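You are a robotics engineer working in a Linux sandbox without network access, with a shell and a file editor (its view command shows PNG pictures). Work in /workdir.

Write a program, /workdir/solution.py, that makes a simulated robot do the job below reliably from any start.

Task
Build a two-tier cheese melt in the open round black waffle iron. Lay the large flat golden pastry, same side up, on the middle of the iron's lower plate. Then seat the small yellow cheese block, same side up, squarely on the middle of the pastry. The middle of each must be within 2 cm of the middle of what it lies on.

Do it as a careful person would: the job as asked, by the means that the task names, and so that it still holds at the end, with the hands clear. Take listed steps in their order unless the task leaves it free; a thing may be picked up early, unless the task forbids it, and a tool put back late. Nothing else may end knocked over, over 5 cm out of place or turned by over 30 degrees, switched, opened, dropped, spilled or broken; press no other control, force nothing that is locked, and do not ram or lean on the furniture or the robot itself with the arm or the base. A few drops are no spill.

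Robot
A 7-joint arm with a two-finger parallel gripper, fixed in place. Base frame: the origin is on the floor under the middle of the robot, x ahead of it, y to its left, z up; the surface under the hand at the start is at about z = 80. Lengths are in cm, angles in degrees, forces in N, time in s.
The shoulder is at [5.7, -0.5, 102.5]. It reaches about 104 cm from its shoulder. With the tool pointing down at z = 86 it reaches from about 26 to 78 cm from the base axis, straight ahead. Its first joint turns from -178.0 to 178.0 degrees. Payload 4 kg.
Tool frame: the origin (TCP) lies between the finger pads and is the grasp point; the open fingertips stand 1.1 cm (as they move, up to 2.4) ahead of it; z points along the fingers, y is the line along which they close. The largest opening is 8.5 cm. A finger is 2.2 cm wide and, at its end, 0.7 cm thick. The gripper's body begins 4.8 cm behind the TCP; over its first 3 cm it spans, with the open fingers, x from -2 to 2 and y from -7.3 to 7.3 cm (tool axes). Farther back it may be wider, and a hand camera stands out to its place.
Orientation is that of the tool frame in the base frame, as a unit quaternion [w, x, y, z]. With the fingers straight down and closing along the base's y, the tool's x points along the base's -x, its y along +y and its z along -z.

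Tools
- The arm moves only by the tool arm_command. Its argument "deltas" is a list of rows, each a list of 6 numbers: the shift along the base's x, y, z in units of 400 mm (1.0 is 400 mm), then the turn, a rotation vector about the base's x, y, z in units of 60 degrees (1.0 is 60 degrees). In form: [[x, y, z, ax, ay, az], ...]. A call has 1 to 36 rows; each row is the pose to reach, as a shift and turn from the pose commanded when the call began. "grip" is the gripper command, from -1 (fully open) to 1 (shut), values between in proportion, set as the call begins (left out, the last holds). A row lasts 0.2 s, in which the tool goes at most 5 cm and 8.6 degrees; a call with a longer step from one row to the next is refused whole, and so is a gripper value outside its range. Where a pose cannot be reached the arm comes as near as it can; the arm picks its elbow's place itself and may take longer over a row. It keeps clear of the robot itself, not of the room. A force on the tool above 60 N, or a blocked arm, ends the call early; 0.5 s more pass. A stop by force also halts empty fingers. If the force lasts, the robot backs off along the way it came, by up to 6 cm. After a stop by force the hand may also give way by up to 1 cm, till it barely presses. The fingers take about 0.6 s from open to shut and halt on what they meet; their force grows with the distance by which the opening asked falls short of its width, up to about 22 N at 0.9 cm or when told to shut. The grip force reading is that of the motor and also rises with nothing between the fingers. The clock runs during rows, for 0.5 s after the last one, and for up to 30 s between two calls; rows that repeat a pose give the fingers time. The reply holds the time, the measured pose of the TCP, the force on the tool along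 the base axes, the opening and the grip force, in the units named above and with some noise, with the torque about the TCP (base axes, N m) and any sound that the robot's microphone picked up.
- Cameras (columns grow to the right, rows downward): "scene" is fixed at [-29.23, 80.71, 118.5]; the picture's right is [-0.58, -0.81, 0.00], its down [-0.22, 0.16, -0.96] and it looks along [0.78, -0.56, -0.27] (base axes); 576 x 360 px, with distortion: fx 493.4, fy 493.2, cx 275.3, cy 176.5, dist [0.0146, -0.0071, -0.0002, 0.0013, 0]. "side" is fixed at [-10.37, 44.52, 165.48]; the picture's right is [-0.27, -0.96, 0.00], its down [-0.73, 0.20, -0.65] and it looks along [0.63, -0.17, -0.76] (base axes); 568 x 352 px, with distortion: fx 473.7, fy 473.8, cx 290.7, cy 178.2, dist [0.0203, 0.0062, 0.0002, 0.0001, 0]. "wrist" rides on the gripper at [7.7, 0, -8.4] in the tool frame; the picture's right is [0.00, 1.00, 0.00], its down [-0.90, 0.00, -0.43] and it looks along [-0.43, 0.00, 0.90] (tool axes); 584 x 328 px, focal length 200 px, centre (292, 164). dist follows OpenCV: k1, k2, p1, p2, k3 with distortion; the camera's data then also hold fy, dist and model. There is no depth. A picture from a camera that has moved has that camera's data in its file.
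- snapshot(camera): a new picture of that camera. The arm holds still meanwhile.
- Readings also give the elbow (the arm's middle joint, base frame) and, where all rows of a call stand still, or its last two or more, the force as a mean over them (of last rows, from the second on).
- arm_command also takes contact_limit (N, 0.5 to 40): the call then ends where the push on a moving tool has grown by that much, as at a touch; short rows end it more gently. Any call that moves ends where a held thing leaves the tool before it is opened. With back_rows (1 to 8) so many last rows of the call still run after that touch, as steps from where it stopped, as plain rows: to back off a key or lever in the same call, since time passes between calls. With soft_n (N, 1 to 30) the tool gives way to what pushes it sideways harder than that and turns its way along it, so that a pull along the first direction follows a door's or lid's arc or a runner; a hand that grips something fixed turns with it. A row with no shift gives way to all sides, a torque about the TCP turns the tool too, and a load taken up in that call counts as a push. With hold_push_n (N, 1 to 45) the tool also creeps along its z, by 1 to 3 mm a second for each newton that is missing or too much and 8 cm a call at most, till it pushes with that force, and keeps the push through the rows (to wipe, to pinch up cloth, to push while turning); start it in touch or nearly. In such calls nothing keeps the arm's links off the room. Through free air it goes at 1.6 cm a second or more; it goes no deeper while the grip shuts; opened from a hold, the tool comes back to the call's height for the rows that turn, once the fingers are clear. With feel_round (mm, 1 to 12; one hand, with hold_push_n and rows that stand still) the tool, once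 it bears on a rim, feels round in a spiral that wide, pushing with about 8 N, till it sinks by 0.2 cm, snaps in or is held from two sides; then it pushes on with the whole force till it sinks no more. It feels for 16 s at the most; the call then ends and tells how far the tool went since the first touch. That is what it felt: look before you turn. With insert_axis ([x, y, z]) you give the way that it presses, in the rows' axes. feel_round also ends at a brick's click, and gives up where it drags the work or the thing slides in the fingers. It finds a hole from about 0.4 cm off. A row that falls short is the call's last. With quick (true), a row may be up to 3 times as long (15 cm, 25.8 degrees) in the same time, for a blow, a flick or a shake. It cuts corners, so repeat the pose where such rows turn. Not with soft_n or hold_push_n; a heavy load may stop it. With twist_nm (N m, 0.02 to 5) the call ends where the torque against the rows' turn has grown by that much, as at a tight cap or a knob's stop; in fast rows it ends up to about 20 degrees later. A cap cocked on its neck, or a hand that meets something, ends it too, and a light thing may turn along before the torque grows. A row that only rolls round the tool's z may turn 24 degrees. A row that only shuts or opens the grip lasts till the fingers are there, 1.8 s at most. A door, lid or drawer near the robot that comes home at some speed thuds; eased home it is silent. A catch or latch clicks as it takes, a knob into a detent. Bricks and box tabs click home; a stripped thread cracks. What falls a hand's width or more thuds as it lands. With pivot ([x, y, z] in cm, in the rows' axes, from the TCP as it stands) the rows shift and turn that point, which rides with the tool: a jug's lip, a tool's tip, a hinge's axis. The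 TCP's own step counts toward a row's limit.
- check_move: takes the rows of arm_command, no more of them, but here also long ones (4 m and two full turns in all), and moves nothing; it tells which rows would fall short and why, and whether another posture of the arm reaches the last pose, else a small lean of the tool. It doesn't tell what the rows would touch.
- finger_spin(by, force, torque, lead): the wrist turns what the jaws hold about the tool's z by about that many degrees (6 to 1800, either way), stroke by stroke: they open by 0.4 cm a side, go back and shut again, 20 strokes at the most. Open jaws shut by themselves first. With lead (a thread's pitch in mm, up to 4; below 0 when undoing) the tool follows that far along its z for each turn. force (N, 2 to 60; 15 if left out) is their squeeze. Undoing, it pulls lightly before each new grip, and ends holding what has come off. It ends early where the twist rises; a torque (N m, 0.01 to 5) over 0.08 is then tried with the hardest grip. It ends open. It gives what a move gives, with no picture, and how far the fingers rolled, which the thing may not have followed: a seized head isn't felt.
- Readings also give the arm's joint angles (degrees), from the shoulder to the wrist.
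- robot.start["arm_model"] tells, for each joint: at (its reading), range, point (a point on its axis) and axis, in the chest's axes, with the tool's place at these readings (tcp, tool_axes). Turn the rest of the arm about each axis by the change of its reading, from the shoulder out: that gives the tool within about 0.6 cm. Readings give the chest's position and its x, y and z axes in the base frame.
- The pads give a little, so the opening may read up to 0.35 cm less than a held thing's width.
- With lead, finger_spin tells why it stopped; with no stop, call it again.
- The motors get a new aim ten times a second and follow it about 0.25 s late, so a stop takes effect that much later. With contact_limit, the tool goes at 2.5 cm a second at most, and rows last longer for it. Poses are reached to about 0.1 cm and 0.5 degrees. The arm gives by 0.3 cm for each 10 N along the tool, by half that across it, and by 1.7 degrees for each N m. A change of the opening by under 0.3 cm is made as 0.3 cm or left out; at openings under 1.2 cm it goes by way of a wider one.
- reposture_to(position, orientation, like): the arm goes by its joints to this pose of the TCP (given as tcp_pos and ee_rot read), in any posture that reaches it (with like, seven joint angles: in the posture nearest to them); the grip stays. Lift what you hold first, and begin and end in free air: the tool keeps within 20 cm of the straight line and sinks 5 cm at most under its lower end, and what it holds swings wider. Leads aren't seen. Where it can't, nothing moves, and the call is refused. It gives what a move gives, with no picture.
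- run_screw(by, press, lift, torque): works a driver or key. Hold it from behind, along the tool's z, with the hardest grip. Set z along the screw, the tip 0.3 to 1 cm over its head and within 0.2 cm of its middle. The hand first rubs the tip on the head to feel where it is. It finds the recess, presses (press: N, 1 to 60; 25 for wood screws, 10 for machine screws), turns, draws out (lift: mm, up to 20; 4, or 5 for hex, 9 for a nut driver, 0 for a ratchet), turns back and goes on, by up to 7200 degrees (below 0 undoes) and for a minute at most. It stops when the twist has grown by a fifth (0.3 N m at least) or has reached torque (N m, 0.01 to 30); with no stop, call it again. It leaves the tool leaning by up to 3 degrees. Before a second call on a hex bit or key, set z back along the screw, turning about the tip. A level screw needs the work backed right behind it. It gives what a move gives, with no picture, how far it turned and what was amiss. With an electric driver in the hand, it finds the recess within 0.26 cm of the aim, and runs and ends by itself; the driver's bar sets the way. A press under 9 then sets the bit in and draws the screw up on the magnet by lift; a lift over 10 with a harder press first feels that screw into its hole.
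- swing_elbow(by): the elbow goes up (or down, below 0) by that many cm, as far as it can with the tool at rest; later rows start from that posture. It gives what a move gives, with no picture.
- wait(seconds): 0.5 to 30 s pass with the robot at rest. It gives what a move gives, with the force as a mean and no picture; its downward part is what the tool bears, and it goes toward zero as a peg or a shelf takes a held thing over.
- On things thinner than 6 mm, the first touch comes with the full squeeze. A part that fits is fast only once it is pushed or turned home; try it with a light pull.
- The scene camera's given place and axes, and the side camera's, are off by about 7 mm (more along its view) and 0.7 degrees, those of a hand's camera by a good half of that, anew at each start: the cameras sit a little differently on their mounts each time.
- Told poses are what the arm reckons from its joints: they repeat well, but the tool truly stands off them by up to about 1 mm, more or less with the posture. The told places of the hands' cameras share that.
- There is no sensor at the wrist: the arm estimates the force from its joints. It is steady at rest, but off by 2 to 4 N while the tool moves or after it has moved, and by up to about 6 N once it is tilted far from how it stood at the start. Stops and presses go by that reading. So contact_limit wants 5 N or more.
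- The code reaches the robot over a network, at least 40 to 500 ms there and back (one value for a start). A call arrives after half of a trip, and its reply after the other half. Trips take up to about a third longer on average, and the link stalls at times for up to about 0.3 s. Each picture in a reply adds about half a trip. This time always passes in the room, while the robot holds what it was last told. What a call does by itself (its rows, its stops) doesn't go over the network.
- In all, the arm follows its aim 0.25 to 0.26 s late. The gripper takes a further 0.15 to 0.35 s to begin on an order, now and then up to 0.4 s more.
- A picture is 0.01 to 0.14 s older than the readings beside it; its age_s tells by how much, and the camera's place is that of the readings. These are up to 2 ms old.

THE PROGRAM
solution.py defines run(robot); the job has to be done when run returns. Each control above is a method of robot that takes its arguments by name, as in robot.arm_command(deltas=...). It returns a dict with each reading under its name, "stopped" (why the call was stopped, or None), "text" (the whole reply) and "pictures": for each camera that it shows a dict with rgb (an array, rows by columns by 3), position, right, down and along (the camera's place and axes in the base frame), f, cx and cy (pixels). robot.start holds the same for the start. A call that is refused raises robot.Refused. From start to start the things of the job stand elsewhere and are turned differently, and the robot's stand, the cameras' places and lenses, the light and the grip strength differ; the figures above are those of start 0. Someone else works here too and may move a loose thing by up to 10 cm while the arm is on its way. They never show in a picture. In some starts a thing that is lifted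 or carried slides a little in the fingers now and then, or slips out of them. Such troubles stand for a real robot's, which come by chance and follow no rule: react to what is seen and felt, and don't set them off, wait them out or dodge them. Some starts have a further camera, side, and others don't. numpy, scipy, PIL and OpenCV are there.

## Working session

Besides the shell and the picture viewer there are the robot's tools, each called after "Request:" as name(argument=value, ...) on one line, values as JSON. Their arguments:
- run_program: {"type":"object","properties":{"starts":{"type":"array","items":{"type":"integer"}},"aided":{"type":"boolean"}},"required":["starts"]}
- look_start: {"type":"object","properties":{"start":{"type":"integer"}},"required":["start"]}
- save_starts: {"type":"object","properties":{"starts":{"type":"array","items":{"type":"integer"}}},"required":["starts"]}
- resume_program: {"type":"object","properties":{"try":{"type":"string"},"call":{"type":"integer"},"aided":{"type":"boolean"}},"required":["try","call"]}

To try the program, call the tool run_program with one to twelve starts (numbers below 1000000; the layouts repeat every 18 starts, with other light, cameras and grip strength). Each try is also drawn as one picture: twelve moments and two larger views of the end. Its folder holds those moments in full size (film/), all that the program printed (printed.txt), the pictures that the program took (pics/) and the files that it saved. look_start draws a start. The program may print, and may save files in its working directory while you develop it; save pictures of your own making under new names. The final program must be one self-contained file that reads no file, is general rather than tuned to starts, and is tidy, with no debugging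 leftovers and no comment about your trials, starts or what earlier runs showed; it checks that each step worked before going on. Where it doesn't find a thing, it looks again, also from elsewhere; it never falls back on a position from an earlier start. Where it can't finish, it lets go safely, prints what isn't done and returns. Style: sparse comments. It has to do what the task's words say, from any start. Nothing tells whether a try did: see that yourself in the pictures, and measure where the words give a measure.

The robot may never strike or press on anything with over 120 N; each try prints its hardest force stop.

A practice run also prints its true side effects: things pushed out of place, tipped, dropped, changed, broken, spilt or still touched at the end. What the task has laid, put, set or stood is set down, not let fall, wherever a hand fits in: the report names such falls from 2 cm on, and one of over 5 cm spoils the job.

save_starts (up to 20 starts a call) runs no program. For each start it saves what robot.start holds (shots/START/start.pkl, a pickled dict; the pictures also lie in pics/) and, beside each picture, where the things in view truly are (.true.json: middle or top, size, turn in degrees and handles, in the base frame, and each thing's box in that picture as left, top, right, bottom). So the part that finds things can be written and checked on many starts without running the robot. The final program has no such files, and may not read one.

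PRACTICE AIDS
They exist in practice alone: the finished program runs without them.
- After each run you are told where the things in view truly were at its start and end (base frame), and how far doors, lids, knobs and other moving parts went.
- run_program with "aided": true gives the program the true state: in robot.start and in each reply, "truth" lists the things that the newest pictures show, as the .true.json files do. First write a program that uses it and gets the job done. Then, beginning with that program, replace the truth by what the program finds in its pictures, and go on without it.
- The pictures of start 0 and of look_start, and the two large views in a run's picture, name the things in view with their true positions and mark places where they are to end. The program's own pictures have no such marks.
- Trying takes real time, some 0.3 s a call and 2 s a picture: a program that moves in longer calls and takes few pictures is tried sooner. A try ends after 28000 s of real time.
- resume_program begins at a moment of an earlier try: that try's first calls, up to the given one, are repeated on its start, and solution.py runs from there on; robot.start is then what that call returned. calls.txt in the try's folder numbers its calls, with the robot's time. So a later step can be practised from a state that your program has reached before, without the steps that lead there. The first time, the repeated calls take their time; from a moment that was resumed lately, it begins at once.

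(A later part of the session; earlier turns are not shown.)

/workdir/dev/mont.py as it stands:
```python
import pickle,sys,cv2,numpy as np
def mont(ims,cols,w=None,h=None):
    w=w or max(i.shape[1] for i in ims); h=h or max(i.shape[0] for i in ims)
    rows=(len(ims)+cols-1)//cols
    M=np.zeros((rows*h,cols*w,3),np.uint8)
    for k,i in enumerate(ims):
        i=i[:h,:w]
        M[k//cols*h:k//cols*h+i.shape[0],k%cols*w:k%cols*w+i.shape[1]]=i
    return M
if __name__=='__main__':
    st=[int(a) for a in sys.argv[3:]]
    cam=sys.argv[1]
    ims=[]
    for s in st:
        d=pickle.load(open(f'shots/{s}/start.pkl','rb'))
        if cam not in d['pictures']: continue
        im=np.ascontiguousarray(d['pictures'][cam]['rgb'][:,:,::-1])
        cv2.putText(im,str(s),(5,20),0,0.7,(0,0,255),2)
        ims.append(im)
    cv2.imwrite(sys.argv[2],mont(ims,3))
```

```bash
cd /workdir; wc dev/*.py; cat dev/main.py
```

```text
   51   136  2554 dev/cal.py
   12    27   657 dev/ch.py
  101   718  5122 dev/collect1.py
  104   755  5510 dev/collect2.py
   16    54   841 dev/data.py
   34   104  2174 dev/ev_food.py
   11    49   582 dev/ev_iron.py
   28    87  1988 dev/geo.py
  874  4231 37119 dev/main.py
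   20    54   760 dev/mont.py
    8    28   665 dev/q.py
   16    70   902 dev/rect.py
   12    41   486 dev/showlog.py
   12    54   703 dev/tr.py
  317  1774 13975 dev/vis.py
   35   218  1717 dev/wrap.py
 1651  8400 75755 total
"""Build the cheese melt: pastry onto the waffle iron's lower plate, cheese block onto the pastry.

Lengths are in cm, angles in degrees, forces in N.
"""
from dataclasses import dataclass

import cv2
import numpy as np
from scipy.ndimage import map_coordinates
from scipy.optimize import least_squares
from scipy.spatial.transform import Rotation

COUNTER_Z = 80.0
UP = np.array([0.0, 0.0, 1.0])


def unit(angle):
    a = np.radians(angle)
    return np.stack([np.cos(a), np.sin(a), np.zeros_like(a)], -1)


def wrap(angle, period=360):
    return (angle + period / 2) % period - period / 2


def apart(a, b):
    """Horizontal distance."""
    return np.linalg.norm((a - b)[..., :2], axis=-1)


def grid(*axes):
    return np.stack(np.meshgrid(*axes, indexing="ij"), -1).reshape(-1, len(axes))


# ---------------------------------------------------------------- hand camera

def tip_length(opening):
    """How far the fingertips stand ahead of the TCP."""
    return np.interp(opening, [0.0, 3.0, 4.5, 6.0, 7.0, 8.5], [2.4, 2.3, 2.15, 1.85, 1.6, 1.1])


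def hand_parts(opening):
    """Convex pieces of the gripper, in the tool frame."""
    half, tip = opening / 2, tip_length(opening)
    parts = [grid((-3.7, 3.7), (-4.3, 4.3), (-9.0, -8.2)), grid((-2.0, 2.0), (-4.3, 4.3), (-8.2, -6.5))]
    for side in (-1, 1):
        pad = grid((-1.2, 1.2), side * np.array([half, half + 0.8]), (tip, tip - 3.8))
        joint = grid((-1.5, 1.5), side * np.array([half, half + 1.7]), (tip - 3.8, tip - 5.0))
        link = grid((-2.0, 2.0), side * np.array([half * 0.6, half + 3.1]), (tip - 6.0, -8.5))
        parts += [np.vstack([pad, joint]), np.vstack([joint, link])]
    return parts


class View:
    """A hand-camera picture; shift corrects the camera's told place, in the tool frame."""

    def __init__(self, picture, tcp, tool, opening, shift):
        self.tcp, self.tool = tcp, tool
        self.origin = np.asarray(picture["position"]) + tool @ shift
        self.axes = np.array([picture[k] for k in ("right", "down", "along")])
        self.f = picture["f"]
        self.middle = np.array([picture["cx"], picture["cy"]]) - 0.5
        rgb = cv2.GaussianBlur(picture["rgb"].astype(np.float32), (0, 0), 0.7)
        self.grey = np.log(rgb.mean(2) + 8)
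        tones = np.log(rgb + 35)
        tones -= np.median(tones - tones[..., 1:2], axis=(0, 1))
        self.yellow = tones[..., :2].min(2) - tones[..., 2]
        hand = np.zeros(self.grey.shape, np.uint8)
        for part in hand_parts(opening):
            cv2.fillConvexPoly(hand, cv2.convexHull(self.project(tcp + part @ tool.T).astype(np.int32)), 1)
        self.free = 1.0 - cv2.dilate(hand, np.ones((3, 3), np.uint8))

    def hide(self, points):
        """Ignore what lies behind the convex body with these corners."""
        cv2.fillConvexPoly(self.free, cv2.convexHull(self.project(points).astype(np.int32)), 0)
        self.free = cv2.erode(self.free, np.ones((3, 3), np.uint8))

    def project(self, points):
        local = (points - self.origin) @ self.axes.T
        return local[..., :2] / np.maximum(local[..., 2:], 0.5) * self.f + self.middle

    def ground(self, pixels, z):
        """Where the rays through these pixels meet the level z."""
        flat = (pixels - self.middle) / self.f
        rays = np.concatenate([flat, np.ones_like(flat[..., :1])], -1) @ self.axes
        return self.origin + rays * (z - self.origin[2]) / np.minimum(rays[..., 2:], -1e-3)

    @staticmethod
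    def read(image, pixels):
        return map_coordinates(image, [pixels[..., 1], pixels[..., 0]], order=1, mode="nearest")

    def shows(self, pixels):
        return map_coordinates(self.free, [pixels[..., 1], pixels[..., 0]], order=0) > 0.5


def mount_shift(views):
    """The camera's offset on its mount, from the light strips on the open finger pads."""
    x, (y0, y1), (z0, z1), gap = 1.1, (4.36, 4.91), (-2.68, 0.8), 0.09
    pairs = []
    for side in (-1, 1):
        for z in np.linspace(z0 + 0.25, z1 - 0.25, 12):
            pairs += [[(x, side * (y + k * gap), z) for k in (way, -way)] for y, way in ((y0, 1), (y1, -1))]
        for y in np.linspace(y0 + 0.15, y1 - 0.15, 4):
            pairs += [[(x, side * y, z + k * 1.5 * gap) for k in (way, -way)] for z, way in ((z0, 1), (z1, -1))]
    pairs = np.array(pairs)
    best = np.zeros(3)
    for step, count in ((0.1, 15), (0.04, 3), (0.015, 3)):
        shifts = best + grid(*[np.arange(-count, count + 1) * step] * 3)
        score = 0
        for view in views:
            grey = view.read(view.grey, view.project(view.tcp + (pairs - shifts[:, None, None]) @ view.tool.T))
            score += np.tanh((grey[..., 0] - grey[..., 1]) / 0.35).mean(1) / len(views)
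        best = shifts[score.argmax()]
    return best, score.max()


# ---------------------------------------------------------------- waffle iron

PLATE_Z = COUNTER_Z + 4.1
RIM_CIRCLES = ((9.35, 4.9), (8.7, 5.6), (8.1, 5.0))  # radius, height over the counter
RIM_RADIUS, RIM_TOP = 9.4, COUNTER_Z + 5.8
LID_BACK, LID_HEIGHT, LID_RADIUS, LID_LEAN = 8.3, 15.0, 9.3, 6.0


@dataclass
class Iron:
    """Middle of the lower plate's top, and the direction from there to the lid."""
    centre: np.ndarray
    heading: float

    def at(self, ahead, left, z):
        place = self.centre + ahead * unit(self.heading) + left * unit(self.heading + 90)
        return np.array([place[0], place[1], z])

    def ahead(self, point):
        return (point - self.centre) @ unit(self.heading)

    def left(self, point):
        return (point - self.centre) @ unit(self.heading + 90)


def masked_mean(values, shown, least):
    return (values * shown).sum(-1) / np.maximum(shown.sum(-1), least * shown.shape[-1])


def lid_score(view, places, band):
    """How well a dark upright disc before a light wall fits each (x, y, heading)."""
    back, left = unit(places[:, 2]), unit(places[:, 2] + 90)
    rise = UP * np.cos(np.radians(LID_LEAN)) - back * np.sin(np.radians(LID_LEAN))
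    centre = np.c_[places[:, :2], np.full(len(places), COUNTER_Z + LID_HEIGHT)] + LID_BACK * back
    turn = unit(np.arange(5, 360, 10.0))
    spokes = turn[:, :1] * left[:, None] + turn[:, 1:2] * rise[:, None]
    core, inner, outer = (view.project(centre[:, None] + r * spokes)
                          for r in (LID_RADIUS / 2, LID_RADIUS - band, LID_RADIUS + band))
    inside = np.maximum(view.read(view.grey, inner), view.read(view.grey, core))
    contrast = np.tanh((view.read(view.grey, outer) - inside) / 0.8)
    return masked_mean(contrast, view.shows(outer) & view.shows(inner), 0.55)


def rim_score(view, places):
    """How well the plate's rim circles fit each (x, y)."""
    spokes, tangents = unit(np.arange(0, 360, 5.0)), unit(np.arange(90, 450, 5.0))
    score = 0
    for radius, height in RIM_CIRCLES:
        ring = np.c_[places[:, :2], np.full(len(places), COUNTER_Z + height)][:, None] + radius * spokes
        pixels = view.project(ring)
        along = view.project(ring + 0.1 * tangents) - pixels
        along /= np.linalg.norm(along, axis=-1, keepdims=True) + 1e-9
        across, lengthwise = (np.tanh(np.abs(view.read(view.grey, pixels + d) - view.read(view.grey, pixels - d)) / 0.15)
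                              for d in (along[..., ::-1] * (1, -1), along))
        score += masked_mean(across - lengthwise, view.shows(pixels), 0.5)
    return score / len(RIM_CIRCLES)


def spot_iron(view):
    """The iron's rough place, from its open lid, or None."""
    places = grid(np.arange(-15, 55, 1.5), np.arange(-45, 45, 1.5), np.arange(-45, 46, 15.0))
    places[:, :2] += view.origin[:2]
    scores = lid_score(view, places, 1.5)
    places = places[scores.argmax()] + grid(np.arange(-3, 3.1, 0.5), np.arange(-4, 4.1, 0.5), np.arange(-20, 21, 4.0))
    scores = lid_score(view, places, 0.6)
    x, y, heading = places[scores.argmax()]
    return Iron(np.array([x, y, PLATE_Z]), heading) if scores.max() > 0.55 else None


def refine_iron(view, iron, reach=3.0, turn=True):
    """The iron's exact place, from its rim, or None."""
    place = iron.centre[:2]
    for span, step in ((reach, 0.2), (0.2, 0.04)):
        places = place + grid(*[np.arange(-span, span + step / 2, step)] * 2)
        scores = rim_score(view, places)
        place = places[scores.argmax()]
    if scores.max() < 0.25:
        return None
    heading = iron.heading
    if turn:
        places = grid(place[:1], place[1:], heading + np.arange(-25, 25.1, 0.5))
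        heading = places[lid_score(view, places, 0.3).argmax(), 2]
    return Iron(np.array([*place, PLATE_Z]), heading)


# ---------------------------------------------------------------- food

def slab(size, corner, edge):
    """Vertices of a block with rounded corners and bevelled edges."""
    half = np.array(size) / 2
    arc = unit(np.linspace(0, 90, 4))[:, :2]
    layers = [np.c_[half[:2] - corner + (corner - inset) * arc, np.full(4, z)]
              for inset, z in ((edge, half[2]), (0, half[2] - edge))]
    return (np.vstack(layers)[:, None] * grid(*[(-1, 1)] * 3)).reshape(-1, 3)


@dataclass(frozen=True, eq=False)
class Food:
    name: str
    size: tuple
    shape: np.ndarray
    yellow: tuple     # range of its yellowness
    symmetry: float   # turn between the ways to grip it
    opening: float    # jaws round it
    squeezes: tuple   # openings asked in turn, till the grip is firm
    held_width: float
    tip_gap: float    # fingertips over its underside


PASTRY = Food("pastry", (11.0, 7.0, 2.2), slab((11.0, 7.0, 2.2), 1.6, 0.6), (0.12, 0.42),
              180, 8.5, (6.5, 6.19, 5.88, 5.57, 5.26, 4.95), 5.7, 0.15)
CHEESE = Food("cheese block", (5.0, 4.5, 3.5), slab((5.0, 4.5, 3.5), 0.25, 0.2), (0.22, 0.62),
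              90, 7.0, (4.6, 4.1, 3.79), 4.5, 0.6)

# How far a fit may stray from its guess: x, y, z, then turns about the food's own axes.
FLAT = np.array([5.0, 5.0, 0.01, 0.1, 0.1, 45.0])
ASKEW = np.array([5.0, 5.0, 3.0, 20.0, 20.0, 45.0])
IN_HAND = np.array([0.5, 0.5, 0.4, 6.0, 6.0, 3.0])


@dataclass
class Pose:
    centre: np.ndarray
    turn: np.ndarray
    fit: float = 0.0

    @classmethod
    def flat(cls, centre, yaw):
        return cls(np.array(centre, float), Rotation.from_euler("z", yaw, degrees=True).as_matrix())

    @property
    def yaw(self):
        return np.degrees(np.arctan2(self.turn[1, 0], self.turn[0, 0]))

    def place(self, points):
        return self.centre + points @ self.turn.T

    def local(self, points):
        return (points - self.centre) @ self.turn


def outline(view, food, pose, count=72):
    """Evenly spaced pixels on the food's silhouette, with their outward normals."""
    corners = cv2.convexHull(view.project(pose.place(food.shape)).astype(np.float32))[:, 0].astype(float)
    sides = np.roll(corners, -1, 0) - corners
    lengths = np.linalg.norm(sides, axis=1) + 1e-9
    ends = np.cumsum(lengths)
    marks = (np.arange(count) + 0.5) / count * ends[-1]
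    k = np.searchsorted(ends, marks)
    along = sides[k] / lengths[k, None]
    return corners[k] + along * (marks - ends[k] + lengths[k])[:, None], along[:, ::-1] * (1, -1)


def edges_near(view, food, pose, reach):
    """The steepest fall in yellowness within reach of each visible silhouette point."""
    pixels, normals = outline(view, food, pose)
    span = 1.5 + reach * view.f / np.linalg.norm(pose.centre - view.origin)
    offsets = np.arange(-span, span, 0.25)
    probes = pixels[:, None] + offsets[:, None] * normals[:, None]
    across = 1.5 * normals[:, None]
    fall = view.read(view.yellow, probes - across) - view.read(view.yellow, probes + across)
    best = (fall * view.shows(probes) * (1 - 0.5 * (offsets / span) ** 2)).argmax(1)
    rows = np.arange(len(pixels))
    shown = view.shows(pixels) & view.shows(pixels + 3 * normals)
    found = shown & (fall[rows, best] > 0.03) & (best > 0) & (best < len(offsets) - 1)
    return probes[rows, best][found], normals[found], shown.mean()


def fit_food(view, food, guess, slack=FLAT, reaches=(1.5, 1.0, 0.5, 0.25), least=0.55):
    """Fit the food's silhouette. The result's fit, 0 to 1, is the share of it that lies on edges."""
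    def posed(v):
        step = v[:6] * slack
        return Pose(guess.centre + step[:3], guess.turn @ Rotation.from_rotvec(step[3:], degrees=True).as_matrix())

    def misses(v):
        bloom = 0.5 + 0.5 * v[6]
        return (normals @ view.project(posed(v).place(food.shape)).T).max(1) + bloom - (normals * pixels).sum(1)

    def cost(v):
        miss = misses(v)
        return np.r_[0.5 * miss / (1 + (miss / (1 + 3 * reach)) ** 2) ** 0.25, v]

    v = np.zeros(7)
    for reach in reaches:
        pixels, normals, shown = edges_near(view, food, posed(v), reach)
        v = least_squares(cost, v, max_nfev=12).x
    pose = posed(v)
    allowed = 0.8 + 0.15 * view.f / np.linalg.norm(pose.centre - view.origin)
    if has_colour(view, food, pose):
        pose.fit = np.exp(-0.5 * (misses(v) / allowed) ** 2).sum() / 72 / max(shown, least)
    return pose


def has_colour(view, food, pose):
    pixels, _ = outline(view, food, pose)
    middle = pixels.mean(0)
    inside = np.vstack([middle + k * (pixels - middle) for k in (0.3, 0.6, 0.8)])
    inside = inside[view.shows(inside)]
    if len(inside) < 20:
        return False
    low, median = np.percentile(view.read(view.yellow, inside), (15, 50))
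    return food.yellow[0] < median < food.yellow[1] and low > 0.4 * median


def yellow_patches(view):
    """Outlines of the yellow regions, whole and split into their paler and deeper parts."""
    def cleaned(mask):
        return cv2.morphologyEx(mask.astype(np.uint8), cv2.MORPH_OPEN, np.ones((5, 5), np.uint8))

    count, labels = cv2.connectedComponents(cleaned((view.yellow > 0.12) & (view.yellow < 0.7) & (view.free > 0)))
    for label in range(1, count):
        region = labels == label
        pale, deep = np.percentile(view.yellow[region], (35, 92))
        deeper = view.yellow > (pale + deep) / 2
        for mask in (region, region & (view.yellow > 0.6 * deep), region & deeper, region & ~deeper):
            for contour in cv2.findContours(cleaned(mask), cv2.RETR_EXTERNAL, cv2.CHAIN_APPROX_SIMPLE)[0]:
                yield contour[:, 0].astype(float)


def spot_food(view, food, supports, guess=None):
    """Fits of the food to the picture, best first; supports lists (height, covers(point)) from the top down."""
    guesses = [] if guess is None else [guess]
    for pixels in yellow_patches(view):
        for level, covers in supports:
< truncated lines 359-529 >
...ass Unfinished(Exception):
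    pass


class Job:
    def __init__(self, robot):
        self.arm = Arm(robot)
        self.view = self.arm.view_of(robot.start)
        self.iron = None
        self.poses = {PASTRY: None, CHEESE: None}
        self.placed = {PASTRY: False, CHEESE: False}
        self.held = None       # the food in the fingers
        self.hold = None       # its pose in the tool frame
        self.taken_at = None
        self.squeezes = []

    # Looking

    def look(self):
        self.view = self.arm.look()
        return self.view

    def calibrate(self):
        views = [self.view]
        if self.arm.opening < MAX_OPENING - 0.15:
            self.arm.grip(MAX_OPENING)
            views = []
        for _ in self.survey(calibrating=True):
            views.append(self.view)
            shift, score = mount_shift(views)
            if score > 0.6:
                self.arm.shift = shift
                self.view.origin = self.view.origin + self.view.tool @ shift
                return
        raise Unfinished("the hand camera does not show the fingers")

    def survey(self, calibrating=False):
        """The newest view, then views from high over one part of the counter after another."""
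        if not calibrating:
            yield self.view
        for x, y in SURVEY_POINTS:
            point = np.array([x, y, SURVEY_Z])
            goal = Stance(point, min(0, azimuth(point) - 15))
            if self.iron is None:
                self.arm.move(self.arm.stance.at_height(max(self.arm.tcp[2], SURVEY_Z - 3)), goal)
            else:
                self.travel(goal)
            yield self.look()

    def find_iron(self):
        for view in self.survey():
            rough = spot_iron(view)
            if rough is None:
                continue
            over = Stance(rough.at(-11, 0, SURVEY_Z - 9), rough.heading)
            if self.iron is None:
                self.arm.move(over.to(rough.at(-16, 0, SURVEY_Z - 3)), over)
            else:
                self.iron = rough
                self.travel(over)
            exact = refine_iron(self.look(), spot_iron(self.view) or rough)
            if exact is not None:
                self.iron = exact
                return
        raise Unfinished("the waffle iron was not found")

    def supports(self, food):
        levels = [(PLATE_Z, lambda p: self.iron is not None and apart(p, self.iron.centre) < 7.0),
                  (COUNTER_Z, lambda p: apart(p, SHOULDER) < 100 and p[0] > 12)]
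        pastry = self.poses[PASTRY]
        if food is CHEESE and pastry is not None:
            top = pastry.centre[2] - PASTRY.size[2] / 2 + PASTRY_TOP
            levels.insert(0, (top, lambda p: (np.abs(pastry.local(p)[:2]) < np.array(PASTRY.size[:2]) / 2).all()))
        return levels

    def spot(self, food, shunned=()):
        """The food's pose in the newest view, or None."""
        for pose in spot_food(self.view, food, self.supports(food), self.poses[food]):
            if all(apart(pose.centre, place) > 3 for place in shunned):
                self.poses[food] = pose
                return pose
        return None

    def find(self, food, shunned):
        for _ in self.survey():
            if self.spot(food, shunned):
                return
        shunned.clear()
        if not self.spot(food):
            raise Unfinished(f"the {food.name} was not found")

    def inspect(self):
        """Look into the iron and judge both tiers."""
        for _ in range(2):
            self.travel(Stance(self.iron.at(-2, 0, PLATE_Z + 16), self.iron.heading))
            iron = refine_iron(self.look(), self.iron, turn=False)
            if iron is not None:
                self.iron = iron
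                break
            self.find_iron()
        self.placed = {PASTRY: False, CHEESE: False}
        pastry = self.spot(PASTRY)
        if pastry and self.lies_on(PASTRY, pastry, self.iron.centre):
            self.placed[PASTRY] = True
            cheese = self.spot(CHEESE)
            top = np.array([*pastry.centre[:2], PLATE_Z + PASTRY_TOP])
            self.placed[CHEESE] = bool(cheese and self.lies_on(CHEESE, cheese, top)
                                       and abs(wrap(cheese.yaw - pastry.yaw, 90)) < 14)

    @staticmethod
    def lies_on(food, pose, middle):
        return apart(pose.centre, middle) < TOLERANCE and abs(pose.centre[2] - food.size[2] / 2 - middle[2]) < 1.0

    # Moving

    def route(self, goal, z):
        """Stances at height z that lead to goal without passing near the back of the counter."""
        now, iron = self.arm.stance, self.iron
        if apart(now.tcp, goal.tcp) < 11 and abs(now.yaw - goal.yaw) < 40 and abs(iron.left(now.tcp) - iron.left(goal.tcp)) < 5:
            return []
        return [s.to(iron.at(LANE, iron.left(s.tcp), z)) for s in (now, goal) if iron.ahead(s.tcp) > LANE]

    def travel(self, goal):
        """Take the empty hand to goal."""
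        now = self.arm.stance
        floor = (PLATE_Z + 13 if apart(now.tcp, self.iron.centre) < 14 else COUNTER_Z + 11)
        rise = [now.back((floor - now.tcp[2]) / np.cos(np.radians(now.lean)))] if now.tcp[2] < floor - 1 else []
        lane = self.route(goal, float(np.clip(goal.tcp[2], COUNTER_Z + 14, COUNTER_Z + 20)))
        return self.arm.move(*rise, *lane, goal)

    # Picking up

    def approach(self, food):
        """Bring the open fingers round the food, looking again on the way down; False if it isn't there."""
        arm = self.arm
        grasp = None
        for _ in range(3):
            choice = choose_grasp(self.view, food, self.poses[food], self.iron, arm.stance)
            if choice is None:
                raise Unfinished(f"the {food.name} is out of reach")
            if grasp and apart(choice.tcp, grasp.tcp) < 2.5 and abs(choice.yaw - grasp.yaw) < 20 and choice.lean == grasp.lean:
                break
            grasp = choice
            self.travel(grasp.back(LOOK_BACK))
            self.look()
            if not self.spot(food):
                return None
        arm.grip(food.opening)
        for back, step, drift in ((5.0, 2.0, 1.5), (0.0, 0.5, 0.8)):
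            pose = self.poses[food]
            grasp = grasp_stance(food, pose, grasp.yaw + wrap(pose.yaw - grasp.yaw, food.symmetry), grasp.lean)
            if back:
                arm.move(grasp.back(back), step=step)
            else:
                arm.move(grasp.back(4.0), grasp, step=step, contact_limit=6)
                if arm.tcp[2] > grasp.tcp[2] + 0.25:
                    arm.move(grasp, step=0.2, contact_limit=6)
            self.look()
            if not self.spot(food) or apart(self.poses[food].centre, pose.centre) > drift:
                return False
        return np.linalg.norm(arm.tcp - grasp.tcp) < 0.8

    def squeeze(self):
        """Close by steps till the grip is firm; tell whether anything is held."""
        arm = self.arm
        while self.squeezes:
            arm.grip(self.squeezes.pop(0))
            if arm.grip_force > FIRM_GRIP:
                arm.rest()
            if arm.grip_force > FIRM_GRIP:
                break
        return arm.grip_force > 2.0

    def pick_up(self, food):
        shunned = []
        if self.poses[food] is None:
            self.find(food, shunned)
        for _ in range(8):
            expected = self.poses[food].centre
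            ready = self.approach(food)
            if ready:
                self.squeezes = list(food.squeezes)
                if self.squeeze():
                    pose, grasp = self.poses[food], self.arm.stance
                    self.held, self.taken_at = food, grasp
                    yaw = grasp.yaw + 90 * round((pose.yaw - grasp.yaw) / 90)
                    self.hold = Pose((pose.centre - grasp.tcp) @ grasp.tool * (1, 0, 1), grasp.tool.T @ Pose.flat(pose.centre, yaw).turn)
                    return
                self.arm.grip(food.opening)
            if ready is None:
                shunned.append(expected)
                self.find(food, shunned)
        raise Unfinished(f"the {food.name} could not be gripped")

    # Carrying and setting down

    def still_held(self):
        arm = self.arm
        for _ in range(2):
            if arm.grip_force > FIRM_GRIP - 1:
                return True
            arm.rest()
        if arm.grip_force > 0.9 and (arm.grip_force > FIRM_GRIP - 1 or self.squeeze()):
            return True
        self.held = None
        return False

    def carry(self, *stances, step=3.0):
        """Move with the held food; False once it is lost."""
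        for goal in stances:
            for _ in range(3):
                arrived = self.arm.move(goal, step=step)
                if not self.still_held():
                    return False
                if arrived:
                    break
            else:
                raise Unfinished(f"the way with the {self.held.name} is blocked or out of reach")
        return True

    def held_pose(self):
        """Where the newest view shows the held food; it may have slid in the fingers."""
        arm = self.arm
        guess = Pose(arm.tcp + arm.tool @ self.hold.centre, arm.tool @ self.hold.turn)
        pose = fit_food(self.view, self.held, guess, IN_HAND, (1.0, 0.6, 0.3), least=0.35)
        return pose if pose.fit > FAIR_FIT else guess

    def target(self, food, hanging):
        """The middle and direction of what the held food is to lie on, from the newest view, or None."""
        self.view.hide(hanging.place(food.shape))
        iron = refine_iron(self.view, self.iron, turn=False)
        if iron is None:
            return None
        self.iron = iron
        if food is PASTRY:
            return iron.centre, iron.heading
        pastry = fit_food(self.view, PASTRY, self.poses[PASTRY], least=0.25)
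        if pastry.fit < FAIR_FIT or apart(pastry.centre, iron.centre) > TOLERANCE + 0.4:
            return None
        if apart(pastry.centre, self.poses[PASTRY].centre) > 0.5:
            self.poses[PASTRY] = pastry
        return self.goal(food)

    def goal(self, food):
        if food is PASTRY:
            return self.iron.centre, self.iron.heading
        pastry = self.poses[PASTRY]
        return np.array([*pastry.centre[:2], PLATE_Z + PASTRY_TOP]), self.iron.heading + wrap(pastry.yaw - self.iron.heading, 90)

    def seat(self, middle, heading, offset):
        """The stance that rests the held food on middle. A leaning hand leans away from the lid."""
        lean = round(self.taken_at.lean)
        stance = Stance(middle, heading - 180, lean) if lean > 10 else Stance(middle, heading)
        tcp = middle - stance.tool @ offset
        tcp[2] = middle[2] + self.held.size[2] / 2 - (stance.tool @ self.hold.centre)[2] + 0.05
        return stance.to(tcp)

    def lower(self, seat):
        """Ease the held food down till it rests, and let go."""
        arm, food = self.arm, self.held
        arm.move(seat.at_height(arm.tcp[2]), step=1.0)
        for rise, step in ((1.3, 0.5), (1.3, 0.25), (0.0, 0.15)):
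            if arm.tcp[2] > seat.tcp[2] + rise + 0.15:
                arm.move(seat.at_height(seat.tcp[2] + rise), step=step, contact_limit=5)
        if arm.tcp[2] > seat.tcp[2] + 0.9:
            arm.move(seat, step=0.15, contact_limit=5)
        arm.grip(food.opening)
        self.held = None

    def put_back(self):
        spot = self.taken_at
        z = max(self.arm.tcp[2], spot.tcp[2] + 2)
        if self.carry(self.arm.stance.at_height(z), *self.route(spot, z), spot.at_height(z)):
            self.lower(spot)

    def deliver(self, food):
        """Carry the held food into the iron and set it down; False if it is lost on the way."""
        arm, iron = self.arm, self.iron
        seat = self.seat(*self.goal(food), self.hold.centre)
        clear_z = seat.tcp[2] + (3.4 if food is PASTRY else 2.3)
        start = arm.stance
        if not self.carry(start.at_height(start.tcp[2] + 1.5), step=0.75):
            return False
        if apart(start.tcp, iron.centre) < 13:
            path = [start.at_height(max(clear_z, arm.tcp[2]))]
        else:
            z = start.tcp[2] + CARRY_LIFT
            gate = seat.to(iron.at(LANE + 1, 0, z))
            path = [start.at_height(z), *self.route(gate.to(iron.at(LANE, 0, z)), z), gate, gate.to(iron.at(LANE + 3, 0, clear_z))]
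        if not self.carry(*path):
            return False
        for short in (5.0, 0.0):
            if short and len(path) == 1:
                continue
            if not self.carry(seat.to(seat.tcp - short * unit(iron.heading)).at_height(clear_z), step=2.5):
                return False
            self.look()
            hanging = self.held_pose()
            target = self.target(food, hanging)
            if target is not None:
                seat = self.seat(*target, (hanging.centre - arm.tcp) @ arm.tool)
        if target is None:
            self.put_back()
            return True
        if not self.still_held():
            return False
        self.lower(seat)
        self.poses[food] = Pose.flat(target[0] + food.size[2] / 2 * UP, target[1])
        return True

    def transfer(self, food):
        for _ in range(10):
            self.pick_up(food)
            if self.deliver(food):
                return
            print(f"The {food.name} slipped out of the fingers; picking it up again.")
            self.arm.grip(MAX_OPENING)
            self.withdraw()
            self.look()
            self.find(food, [])
        raise Unfinished(f"the {food.name} keeps slipping out of the fingers")

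    def withdraw(self):
        now = self.arm.stance
        self.arm.move(now.back(max(0.0, min(LOOK_BACK, SURVEY_Z - 14 - now.tcp[2]))), step=2.0)

    def build(self):
        self.calibrate()
        for food in (PASTRY, CHEESE):
            self.spot(food)
        self.find_iron()
        for _ in range(7):
            food = next((f for f in (PASTRY, CHEESE) if not self.placed[f]), None)
            if food is None:
                return
            self.transfer(food)
            self.withdraw()
            self.inspect()
        if not all(self.placed.values()):
            raise Unfinished("the tiers would not stay centred")

    def stand_clear(self):
        if self.held is not None:
            try:
                self.put_back()
            except Unfinished:
                self.lower(self.arm.stance.at_height(self.taken_at.tcp[2]))
        self.arm.grip(MAX_OPENING)
        if self.iron is not None:
            self.travel(Stance(self.iron.at(-12, 0, SURVEY_Z - 10), self.iron.heading))


def run(robot):
    job = Job(robot)
    try:
        job.build()
    except (Unfinished, robot.Refused) as reason:
        print(f"Stopped: {reason}.")
    try:
        job.stand_clear()
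    except robot.Refused as reason:
        print(f"Could not stand clear: {reason}.")
    for food, done in job.placed.items():
        print(f"The {food.name} is {'in place' if done else 'NOT in place'}.")
```

```bash
cd /workdir; cat dev/wrap.py dev/data.py dev/ev_food.py dev/showlog.py; ls runs
```

```text
# ---- development wrapper
import pickle as _pk, traceback as _tb
_run = run
def _log(*a): print(*a, file=open('log.txt', 'a'))
class _Spy:
    def __init__(s, r): s._r = r; s.start = r.start; s.Refused = r.Refused; s.L = [('start', r.start)]; s.last = r.start
    def __getattr__(s, n):
        def f(**k):
            r = getattr(s._r, n)(**k)
            who = [x.name for x in _tb.extract_stack()[:-1] if x.name not in ('look', 'move', 'f')][-1]
            if n == 'snapshot': s.L.append((who, {**s.last, **r})); _log('  pic', len(s.L) - 1, who)
            else:
                s.last = {a: b for a, b in r.items() if a != 'pictures'}
                _log(who, r['time'], r['tcp_pos'], 'F', r['contact_force'], 'o', r['opening'], r['grasp_force'], 'j7', r['joint angles'][6], (r['stopped'] or '')[:60], 'REACH' if 'out of reach' in r['text'] else '')
            return r
        return f
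def _trace(o, name, fmt):
    g = o[name] if isinstance(o, dict) else getattr(o, name)
    def h(*a, **k):
        r = g(*a, **k); _log('   ', name, fmt(r, a)); return r
    o.__setitem__(name, h) if isinstance(o, dict) else setattr(o, name, h)
_p = lambda p: p and f'{p.centre.round(2)} yaw {p.yaw:.1f} tilt {np.degrees(np.arccos(min(1, p.turn[2, 2]))):.0f} fit {p.fit:.2f}'
_trace(Job, 'spot', lambda r, a: f'{a[1].name} {_p(r)}')
_trace(Job, 'held_pose', lambda r, a: _p(r))
_trace(Job, 'target', lambda r, a: r)
_trace(globals(), 'refine_iron', lambda r, a: r)
_trace(globals(), 'choose_grasp', lambda r, a: r)
_trace(globals(), 'mount_shift', lambda r, a: r)
def run(robot):
    np.set_printoptions(precision=2, suppress=True)
    s = _Spy(robot)
    try: _run(s)
    finally: _pk.dump(s.L, open('log.pkl', 'wb'))
import pickle,glob,sys,numpy as np,os,importlib
from scipy.spatial.transform import Rotation as Rot
sys.path[:0]=['/workdir/dev','/workdir']
V=importlib.import_module(os.environ.get('MOD','vis'))
def mk(r,shift):
    q=r['ee_rot']; return V.View(r['pictures']['wrist'],np.array(r['tcp_pos']),Rot.from_quat([*q[1:],q[0]]).as_matrix(),r['opening'],shift)
def runs(pats=('runs/005*','runs/008*')):
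    for d in sorted(sum((glob.glob('/workdir/'+p) for p in pats),[])):
        L=pickle.load(open(d+'/log.pkl','rb'))
        f=d+'/shift.npy'
        if not os.path.exists(f): np.save(f,V.mount_shift([mk(r,np.zeros(3)) for t,r in L[:3]])[0])
        sh=np.load(f); T={}; out=[]
        for t,r in L:
            T={**T,**{a['name']:a for a in r.get('truth') or []}}
            out.append((t,mk(r,sh),T,r))
        yield d.split('/')[-1],sh,out
from data import *
import time,collections
N={'cheese pastry':V.PASTRY,'yellow cheese block':V.CHEESE}
R=collections.defaultdict(list); FP=[]
for name,sh,L in runs():
    for t,v,T,r in L:
        P=np.array(T['waffle iron plate']['top'])
        for n,f in N.items():
            k=f.name[0]; tr=T[n]; c=np.array(tr['centre']); t0=time.time()
            if t in(k+'in',): hold=V.Pose((c-v.tcp)@v.tool,v.tool.T@V.Pose.flat(c,tr['yaw']).turn); globals()['hold'+k]=hold
            if t in(k+'front',k+'over'):
                h=globals()['hold'+k]; g=V.Pose(v.tcp+v.tool@h.centre+[.4,0,.3],v.tool@h.turn)
                p=V.fit_food(v,f,g,V.IN_HAND,(1,.6,.3),least=.35)
                if c[2]>84: R[k,t].append([*(p.centre-c),np.degrees(np.arccos(min(1,p.turn[2,2])))-tr['tilt'],p.fit,0])
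                if t=='cover':
                    v.hide(p.place(f.shape)); tp=T['cheese pastry']; q=V.fit_food(v,V.PASTRY,V.Pose.flat(np.array(tp['centre'])+[.5,.5,0],tp['yaw']+3),least=.25)
                    R['p','under'].append([*(q.centre-tp['centre']),V.wrap(q.yaw-tp['yaw'],180),q.fit,0])
                continue
            if t not in('survey','iron',k+'look',k+'near',k+'in',k+'placed','cplaced'): continue
            pc=np.array(T['cheese pastry']['centre'])
            sup=[(84.1,lambda q:V.apart(q,P)<7),(80,lambda q:V.apart(q,V.SHOULDER)<100 and q[0]>12)]
            if k=='c': sup.insert(0,(pc[2]+1,lambda q:V.apart(q,pc)<3.5))
            ps=V.spot_food(v,f,sup)
            FP+=[(round(q.fit,2),name,t,k,q.centre.round(1)) for q in ps if V.apart(q.centre,c)>2][:1]
            if not ps:
                if t!='iron': print(name,t,k,'NONE')
                continue
            p=ps[0]; e=v.tool.T@(p.centre-c); dy=(p.yaw-tr['yaw']+90)%180-90
            if np.linalg.norm(e)>.7 or 7<abs(dy)<83: print(name,t,k,e.round(1),round(dy),round(p.fit,2))
            if np.linalg.norm(e)<1: R[k,t].append([*e,(dy+45)%90-45,p.fit,abs(dy)>45])
np.set_printoptions(suppress=True,precision=2,linewidth=200)
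for k,a in R.items():
    a=np.array(a); print(k,len(a),'mean',a.mean(0),'sd',a.std(0)[:4],'minfit',a.min(0)[4].round(2))
print(sorted(FP,key=lambda a:-a[0])[:8])
import pickle,sys,cv2,numpy as np
sys.path.insert(0,'/workdir/dev')
from mont import mont
L=pickle.load(open(sys.argv[1]+'/log.pkl','rb'))
sel=sys.argv[3:]
ims=[]
for k,(tag,r) in enumerate(L):
    if sel and tag not in sel and str(k) not in sel: continue
    for c,p in r['pictures'].items():
        if c!='wrist': continue
        im=np.ascontiguousarray(p['rgb'][:,:,::-1]); cv2.putText(im,f'{k} {tag}',(5,20),0,0.6,(0,0,255),2); ims.append(im)
cv2.imwrite(sys.argv[2],mont(ims,3))
003_start0
004_start0
005_start0
005_start10
005_start12
005_start4
006_start10
007_start0
007_start10
007_start22
007_start28
008_start12
008_start13
008_start16
008_start17
008_start2
008_start5
008_start7
008_start9
```

```bash
cd /workdir; sed -n 350,535p dev/main.py
```

```text
    starts = [Pose.flat(g.centre, g.yaw + turn) for g in guesses for turn in turns]
    poses = [fit_food(view, food, start) for start in starts]
    if max((p.fit for p in poses), default=0) < GOOD_FIT:
        for start in starts:
            pose = fit_food(view, food, start, ASKEW)
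            rise = pose.centre[2] - start.centre[2]
            if 0.3 < rise < 4.5 and pose.fit > GOOD_FIT:
                pose.fit -= 0.08
                poses.append(pose)
    return sorted((p for p in poses if p.fit > FAIR_FIT), key=lambda p: -p.fit)


# ---------------------------------------------------------------- arm

SHOULDER, WRIST_LENGTH, REACH = np.array([6.0, 0.0, 102.5]), 31.0, (30.0, 72.4)
MAX_OPENING = 8.5


def azimuth(point):
    return np.degrees(np.arctan2(point[1] - SHOULDER[1], point[0] - SHOULDER[0]))


@dataclass
class Stance:
    """A tool pose with level jaws. At yaw 0 the camera is on the robot's side; lean tips it over the fingers."""
    tcp: np.ndarray
    yaw: float
    lean: float = 0.0

    @property
    def tool(self):
        return Rotation.from_euler("yz", [180 + self.lean, self.yaw], degrees=True).as_matrix()

    def back(self, distance):
        return self.to(self.tcp - distance * self.tool[:, 2])

    def to(self, tcp):
        return Stance(np.array(tcp, float), self.yaw, self.lean)

    def at_height(self, z):
        return self.to([*self.tcp[:2], z])

    def in_reach(self):
        wrist = self.back(WRIST_LENGTH).tcp
        return REACH[0] < np.linalg.norm(wrist - SHOULDER) < REACH[1]


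class Arm:
    def __init__(self, robot):
        self.robot = robot
        self.yaw = 0.0
        self.shift = np.zeros(3)
        self.note(robot.start)

    def note(self, reply):
        self.reply = reply
        self.tcp = np.array(reply["tcp_pos"], float)
        self.tool = Rotation.from_quat(np.roll(reply["ee_rot"], -1)).as_matrix()
        self.yaw += wrap(np.degrees(np.arctan2(-self.tool[0, 1], self.tool[1, 1])) - self.yaw)
        self.opening, self.grip_force = reply["opening"], reply["grasp_force"]

    @property
    def stance(self):
        along = self.tool[:, 2]
        return Stance(self.tcp, self.yaw, np.degrees(np.arctan2(-along @ unit(self.yaw), -along[2])))

    def move(self, *stances, step=4.0, **options):
        """Go through the stances in straight lines; tell whether the last was reached."""
        path = [self.stance]
        for goal in stances:
            start = path[-1]
            angles = np.array([goal.yaw - start.yaw, goal.lean - start.lean])
            count = int(max(np.linalg.norm(goal.tcp - start.tcp) / step, np.linalg.norm(angles) / 7)) + 1
            path += [Stance(start.tcp + k * (goal.tcp - start.tcp), start.yaw + k * angles[0], start.lean + k * angles[1])
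                     for k in np.arange(1, count + 1) / count]
        for first in range(1, len(path), 24):
            part = path[first:first + 24]
            rows = [[*(s.tcp - self.tcp) / 40, *Rotation.from_matrix(s.tool @ self.tool.T).as_rotvec(degrees=True) / 60]
                    for s in part]
            self.note(self.robot.arm_command(deltas=np.array(rows).tolist(), **options))
            error = Rotation.from_matrix(part[-1].tool @ self.tool.T).magnitude()
            if self.reply["stopped"] or np.linalg.norm(part[-1].tcp - self.tcp) > 0.6 or np.degrees(error) > 3:
                return False
        return True

    def grip(self, opening):
        self.note(self.robot.arm_command(deltas=[[0.0] * 6] * 3, grip=1 - 2 * opening / MAX_OPENING))

    def rest(self):
        self.note(self.robot.wait(seconds=0.5))

    def view_of(self, reply):
        return View(reply["pictures"]["wrist"], self.tcp, self.tool, self.opening, self.shift)

    def look(self):
        return self.view_of(self.robot.snapshot(camera="wrist"))


# ---------------------------------------------------------------- choosing a grasp

LOOK_BACK = 11.0
HAND_BULK = np.vstack([grid((6.0, 9.7), (-2.0, 2.0), (-7.0, -10.5)),
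                       grid((-4.5, 0.0, 4.5), (-3.0, 3.0), (-11.0, -16.0, -21.0, -26.0))])


def grasp_stance(food, pose, yaw, lean):
    tilt = np.radians(lean)
    tip_drop = tip_length(food.held_width) * np.cos(tilt) + 1.1 * np.sin(tilt)
    return Stance(pose.centre, yaw, lean).back((tip_drop + food.tip_gap - food.size[2] / 2) / np.cos(tilt))


def clutter(view, food, pose, grasp):
    """Share of sharp edges, other than the food's own, where the fingers come down."""
    sides = food.opening / 2 + np.arange(-0.3, 2.3, 0.2)
    zone = grid(np.arange(-1.6, 1.7, 0.4), np.r_[-sides, sides], (0.0,))
    pixels = view.project(grasp.tcp + zone @ grasp.tool.T)
    own = outline(view, food, pose)[0].astype(np.float32)
    other = np.array([cv2.pointPolygonTest(own, tuple(p), True) < -4 for p in pixels]) & view.shows(pixels)
    slope = np.hypot(*np.gradient(cv2.GaussianBlur(view.grey, (0, 0), 0.8)))
    return (other & (view.read(slope, pixels) > 0.06)).mean()


def crowding(food, grasp, iron):
    """A cost for coming near the iron's lid and rim, or the things that may stand beside it."""
    points = grasp.tcp + np.vstack([*hand_parts(food.opening), HAND_BULK]) @ grasp.tool.T
    ahead, aside, z = iron.ahead(points), np.abs(iron.left(points)), points[:, 2]
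    lid_face = LID_BACK - (z - COUNTER_Z - LID_HEIGHT) * np.tan(np.radians(LID_LEAN))
    into_lid = (ahead - lid_face + 1.0)[(aside < LID_RADIUS) & (z < COUNTER_Z + 28)]
    on_rim = (np.abs(apart(points, iron.centre) - 8.7) < 1.0) & (z < RIM_TOP)
    beside = (ahead + 13)[(aside > 9.0) & (aside < 32) & (z < COUNTER_Z + 17)]
    return 4 * into_lid.max(initial=0) + 3 * on_rim.any() + 0.3 * beside.max(initial=0)


def choose_grasp(view, food, pose, iron, now):
    """The reachable grasp with the most room, upright where that will do, or None."""
    options = []
    bearing = azimuth(pose.centre)
    for turn in np.arange(0, 360, food.symmetry):
        yaw = bearing - 180 + wrap(pose.yaw + turn - bearing + 180)
        for lean in (0, 30, 38, 46, 54):
            grasp = grasp_stance(food, pose, yaw, lean)
            if all(s.in_reach() for s in (grasp, grasp.back(LOOK_BACK), grasp.to(grasp.tcp + CARRY_LIFT * UP))):
                wrist_strain = max(0, yaw - bearing + 8, bearing - 270 - yaw)
                cost = (lean / 15 + wrist_strain / 3 + abs(yaw - now.yaw) / 150 + 0.5 * (turn % 180 != 0)
                        + 25 * clutter(view, food, pose, grasp) + crowding(food, grasp, iron))
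                options.append((cost, grasp))
    return min(options, key=lambda option: option[0])[1] if options else None


# ---------------------------------------------------------------- the job

GOOD_FIT, FAIR_FIT = 0.75, 0.6
LANE = -22.0          # the way along the counter, this far in front of the plate's middle
CARRY_LIFT = 5.3      # clears the loose blocks on the counter
FIRM_GRIP = 4.5       # one more squeeze than this stays below what dents the pastry
PASTRY_TOP = 2.1
TOLERANCE = 1.2
SURVEY_Z = 116.0
SURVEY_POINTS = ((33, 35), (42, 20), (28, 50), (44, 38), (22, 30), (42, -2), (36, -24))


class Unfinished(Exception):
    pass


class Job:
    def __init__(self, robot):
        self.arm = Arm(robot)
        self.view = self.arm.view_of(robot.start)
        self.iron = None
        self.poses = {PASTRY: None, CHEESE: None}
        self.placed = {PASTRY: False, CHEESE: False}
        self.held = None       # the food in the fingers
        self.hold = None       # its pose in the tool frame
        self.taken_at = None
        self.squeezes = []

    # Looking

    def look(self):
        self.view = self.arm.look()
        return self.view

    def calibrate(self):
        views = [self.view]
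        if self.arm.opening < MAX_OPENING - 0.15:
```

```bash
cd /workdir/dev; time MOD=main python3 ev_food.py
```

```text
005_start10 iron p [ 0.2 -0.8  0. ] -2 0.95
005_start12 iron p [-0.  -1.5 -0. ] 1 0.83
005_start12 iron c [-9.9 27.7 -3.1] -59 0.8
008_start12 iron p [-0.  -1.5 -0. ] 1 0.83
008_start12 iron c [-9.9 27.7 -3.1] -59 0.8
008_start13 survey p [ 0.3 -0.8  0. ] 0 0.96
008_start13 iron c [-0.4 -0.6 -0.1] -5 0.68
008_start16 cplaced c [-0.2 -0.2 -0.1] 80 0.92
008_start2 cplaced p NONE
008_start2 cplaced p NONE
008_start2 cplaced p NONE
008_start2 cplaced c [-0.4  0.  -0.1] -7 0.84
008_start7 cplaced p NONE
008_start7 cplaced c [-1.  -0.1 -0.1] 89 0.91
('p', 'survey') 12 mean [ 0.14 -0.06 -0.   -0.78  0.97  0.  ] sd [0.2  0.41 0.   1.32] minfit 0.95
('c', 'survey') 12 mean [-0.04 -0.04 -0.05  1.07  0.97  0.08] sd [0.14 0.26 0.   2.3 ] minfit 0.87
('p', 'iron') 6 mean [ 0.09 -0.22  0.    0.62  0.94  0.  ] sd [0.15 0.28 0.   1.51] minfit 0.92
('c', 'iron') 5 mean [-0.06 -0.09 -0.05 -0.6   0.86  0.2 ] sd [0.25 0.27 0.   2.78] minfit 0.68
('p', 'plook') 13 mean [-0.05 -0.06 -0.02  0.79  0.93  0.  ] sd [0.1  0.09 0.05 0.49] minfit 0.88
('p', 'pnear') 13 mean [-0.03 -0.05 -0.    0.36  0.9   0.  ] sd [0.08 0.08 0.03 0.35] minfit 0.85
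('p', 'pin') 13 mean [-0.02 -0.04 -0.    0.38  0.81  0.  ] sd [0.14 0.07 0.08 0.56] minfit 0.66
('p', 'pfront') 10 mean [ 0.19 -0.06 -1.06  9.64  0.71  0.  ] sd [0.35 0.29 0.41 7.7 ] minfit 0.53
('p', 'pover') 10 mean [ 0.23 -0.05 -1.2   8.25  0.72  0.  ] sd [0.24 0.23 0.24 8.27] minfit 0.53
('p', 'pplaced') 11 mean [-0.03  0.   -0.02  0.42  0.91  0.  ] sd [0.08 0.08 0.04 1.31] minfit 0.68
('c', 'clook') 14 mean [-0.1  -0.02 -0.05  0.15  0.96  0.29] sd [0.21 0.1  0.   1.61] minfit 0.88
('c', 'cnear') 14 mean [-0.07 -0.01 -0.05 -0.78  0.95  0.  ] sd [0.1  0.08 0.   0.98] minfit 0.87
('c', 'cin') 14 mean [-0.03 -0.02 -0.05  0.08  0.96  0.  ] sd [0.09 0.08 0.   0.86] minfit 0.91
('c', 'cfront') 10 mean [ 0.11  0.   -0.04  1.25  0.97  0.  ] sd [0.07 0.05 0.06 0.85] minfit 0.94
('c', 'cover') 10 mean [ 0.06 -0.01  0.05  4.69  0.92  0.  ] sd [0.09 0.09 0.14 2.65] minfit 0.87
('p', 'under') 10 mean [ 0.05  0.04 -0.    2.78  0.9   0.  ] sd [0.05 0.09 0.   0.88] minfit 0.74
('p', 'cplaced') 10 mean [ 0.04 -0.03  0.    0.27  0.93  0.  ] sd [0.07 0.11 0.   0.97] minfit 0.91
('c', 'cplaced') 13 mean [-0.23 -0.05 -0.05 -2.48  0.9   0.54] sd [0.11 0.13 0.   3.63] minfit 0.81
[(np.float64(0.92), '005_start4', 'plook', 'p', array([37. , 16.8, 81.1])), (np.float64(0.83), '005_start0', 'clook', 'c', array([55.6, 26.4, 85.9])), (np.float64(0.8), '005_start12', 'iron', 'c', array([45.5, 69.4, 85. ])), (np.float64(0.8), '008_start12', 'iron', 'c', array([45.5, 69.4, 85. ])), (np.float64(0.77), '005_start4', 'pplaced', 'p', array([37.4, 16.8, 81.1])), (np.float64(0.75), '008_start13', 'clook', 'c', array([56. , 27.3, 85.9])), (np.float64(0.74), '008_start16', 'survey', 'c', array([41.7, 48. , 83.9])), (np.float64(0.73), '005_start10', 'survey', 'c', array([49.9, 61.1, 83.9]))]
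real	0m57.465s
user	0m56.319s
sys	0m0.950s
```

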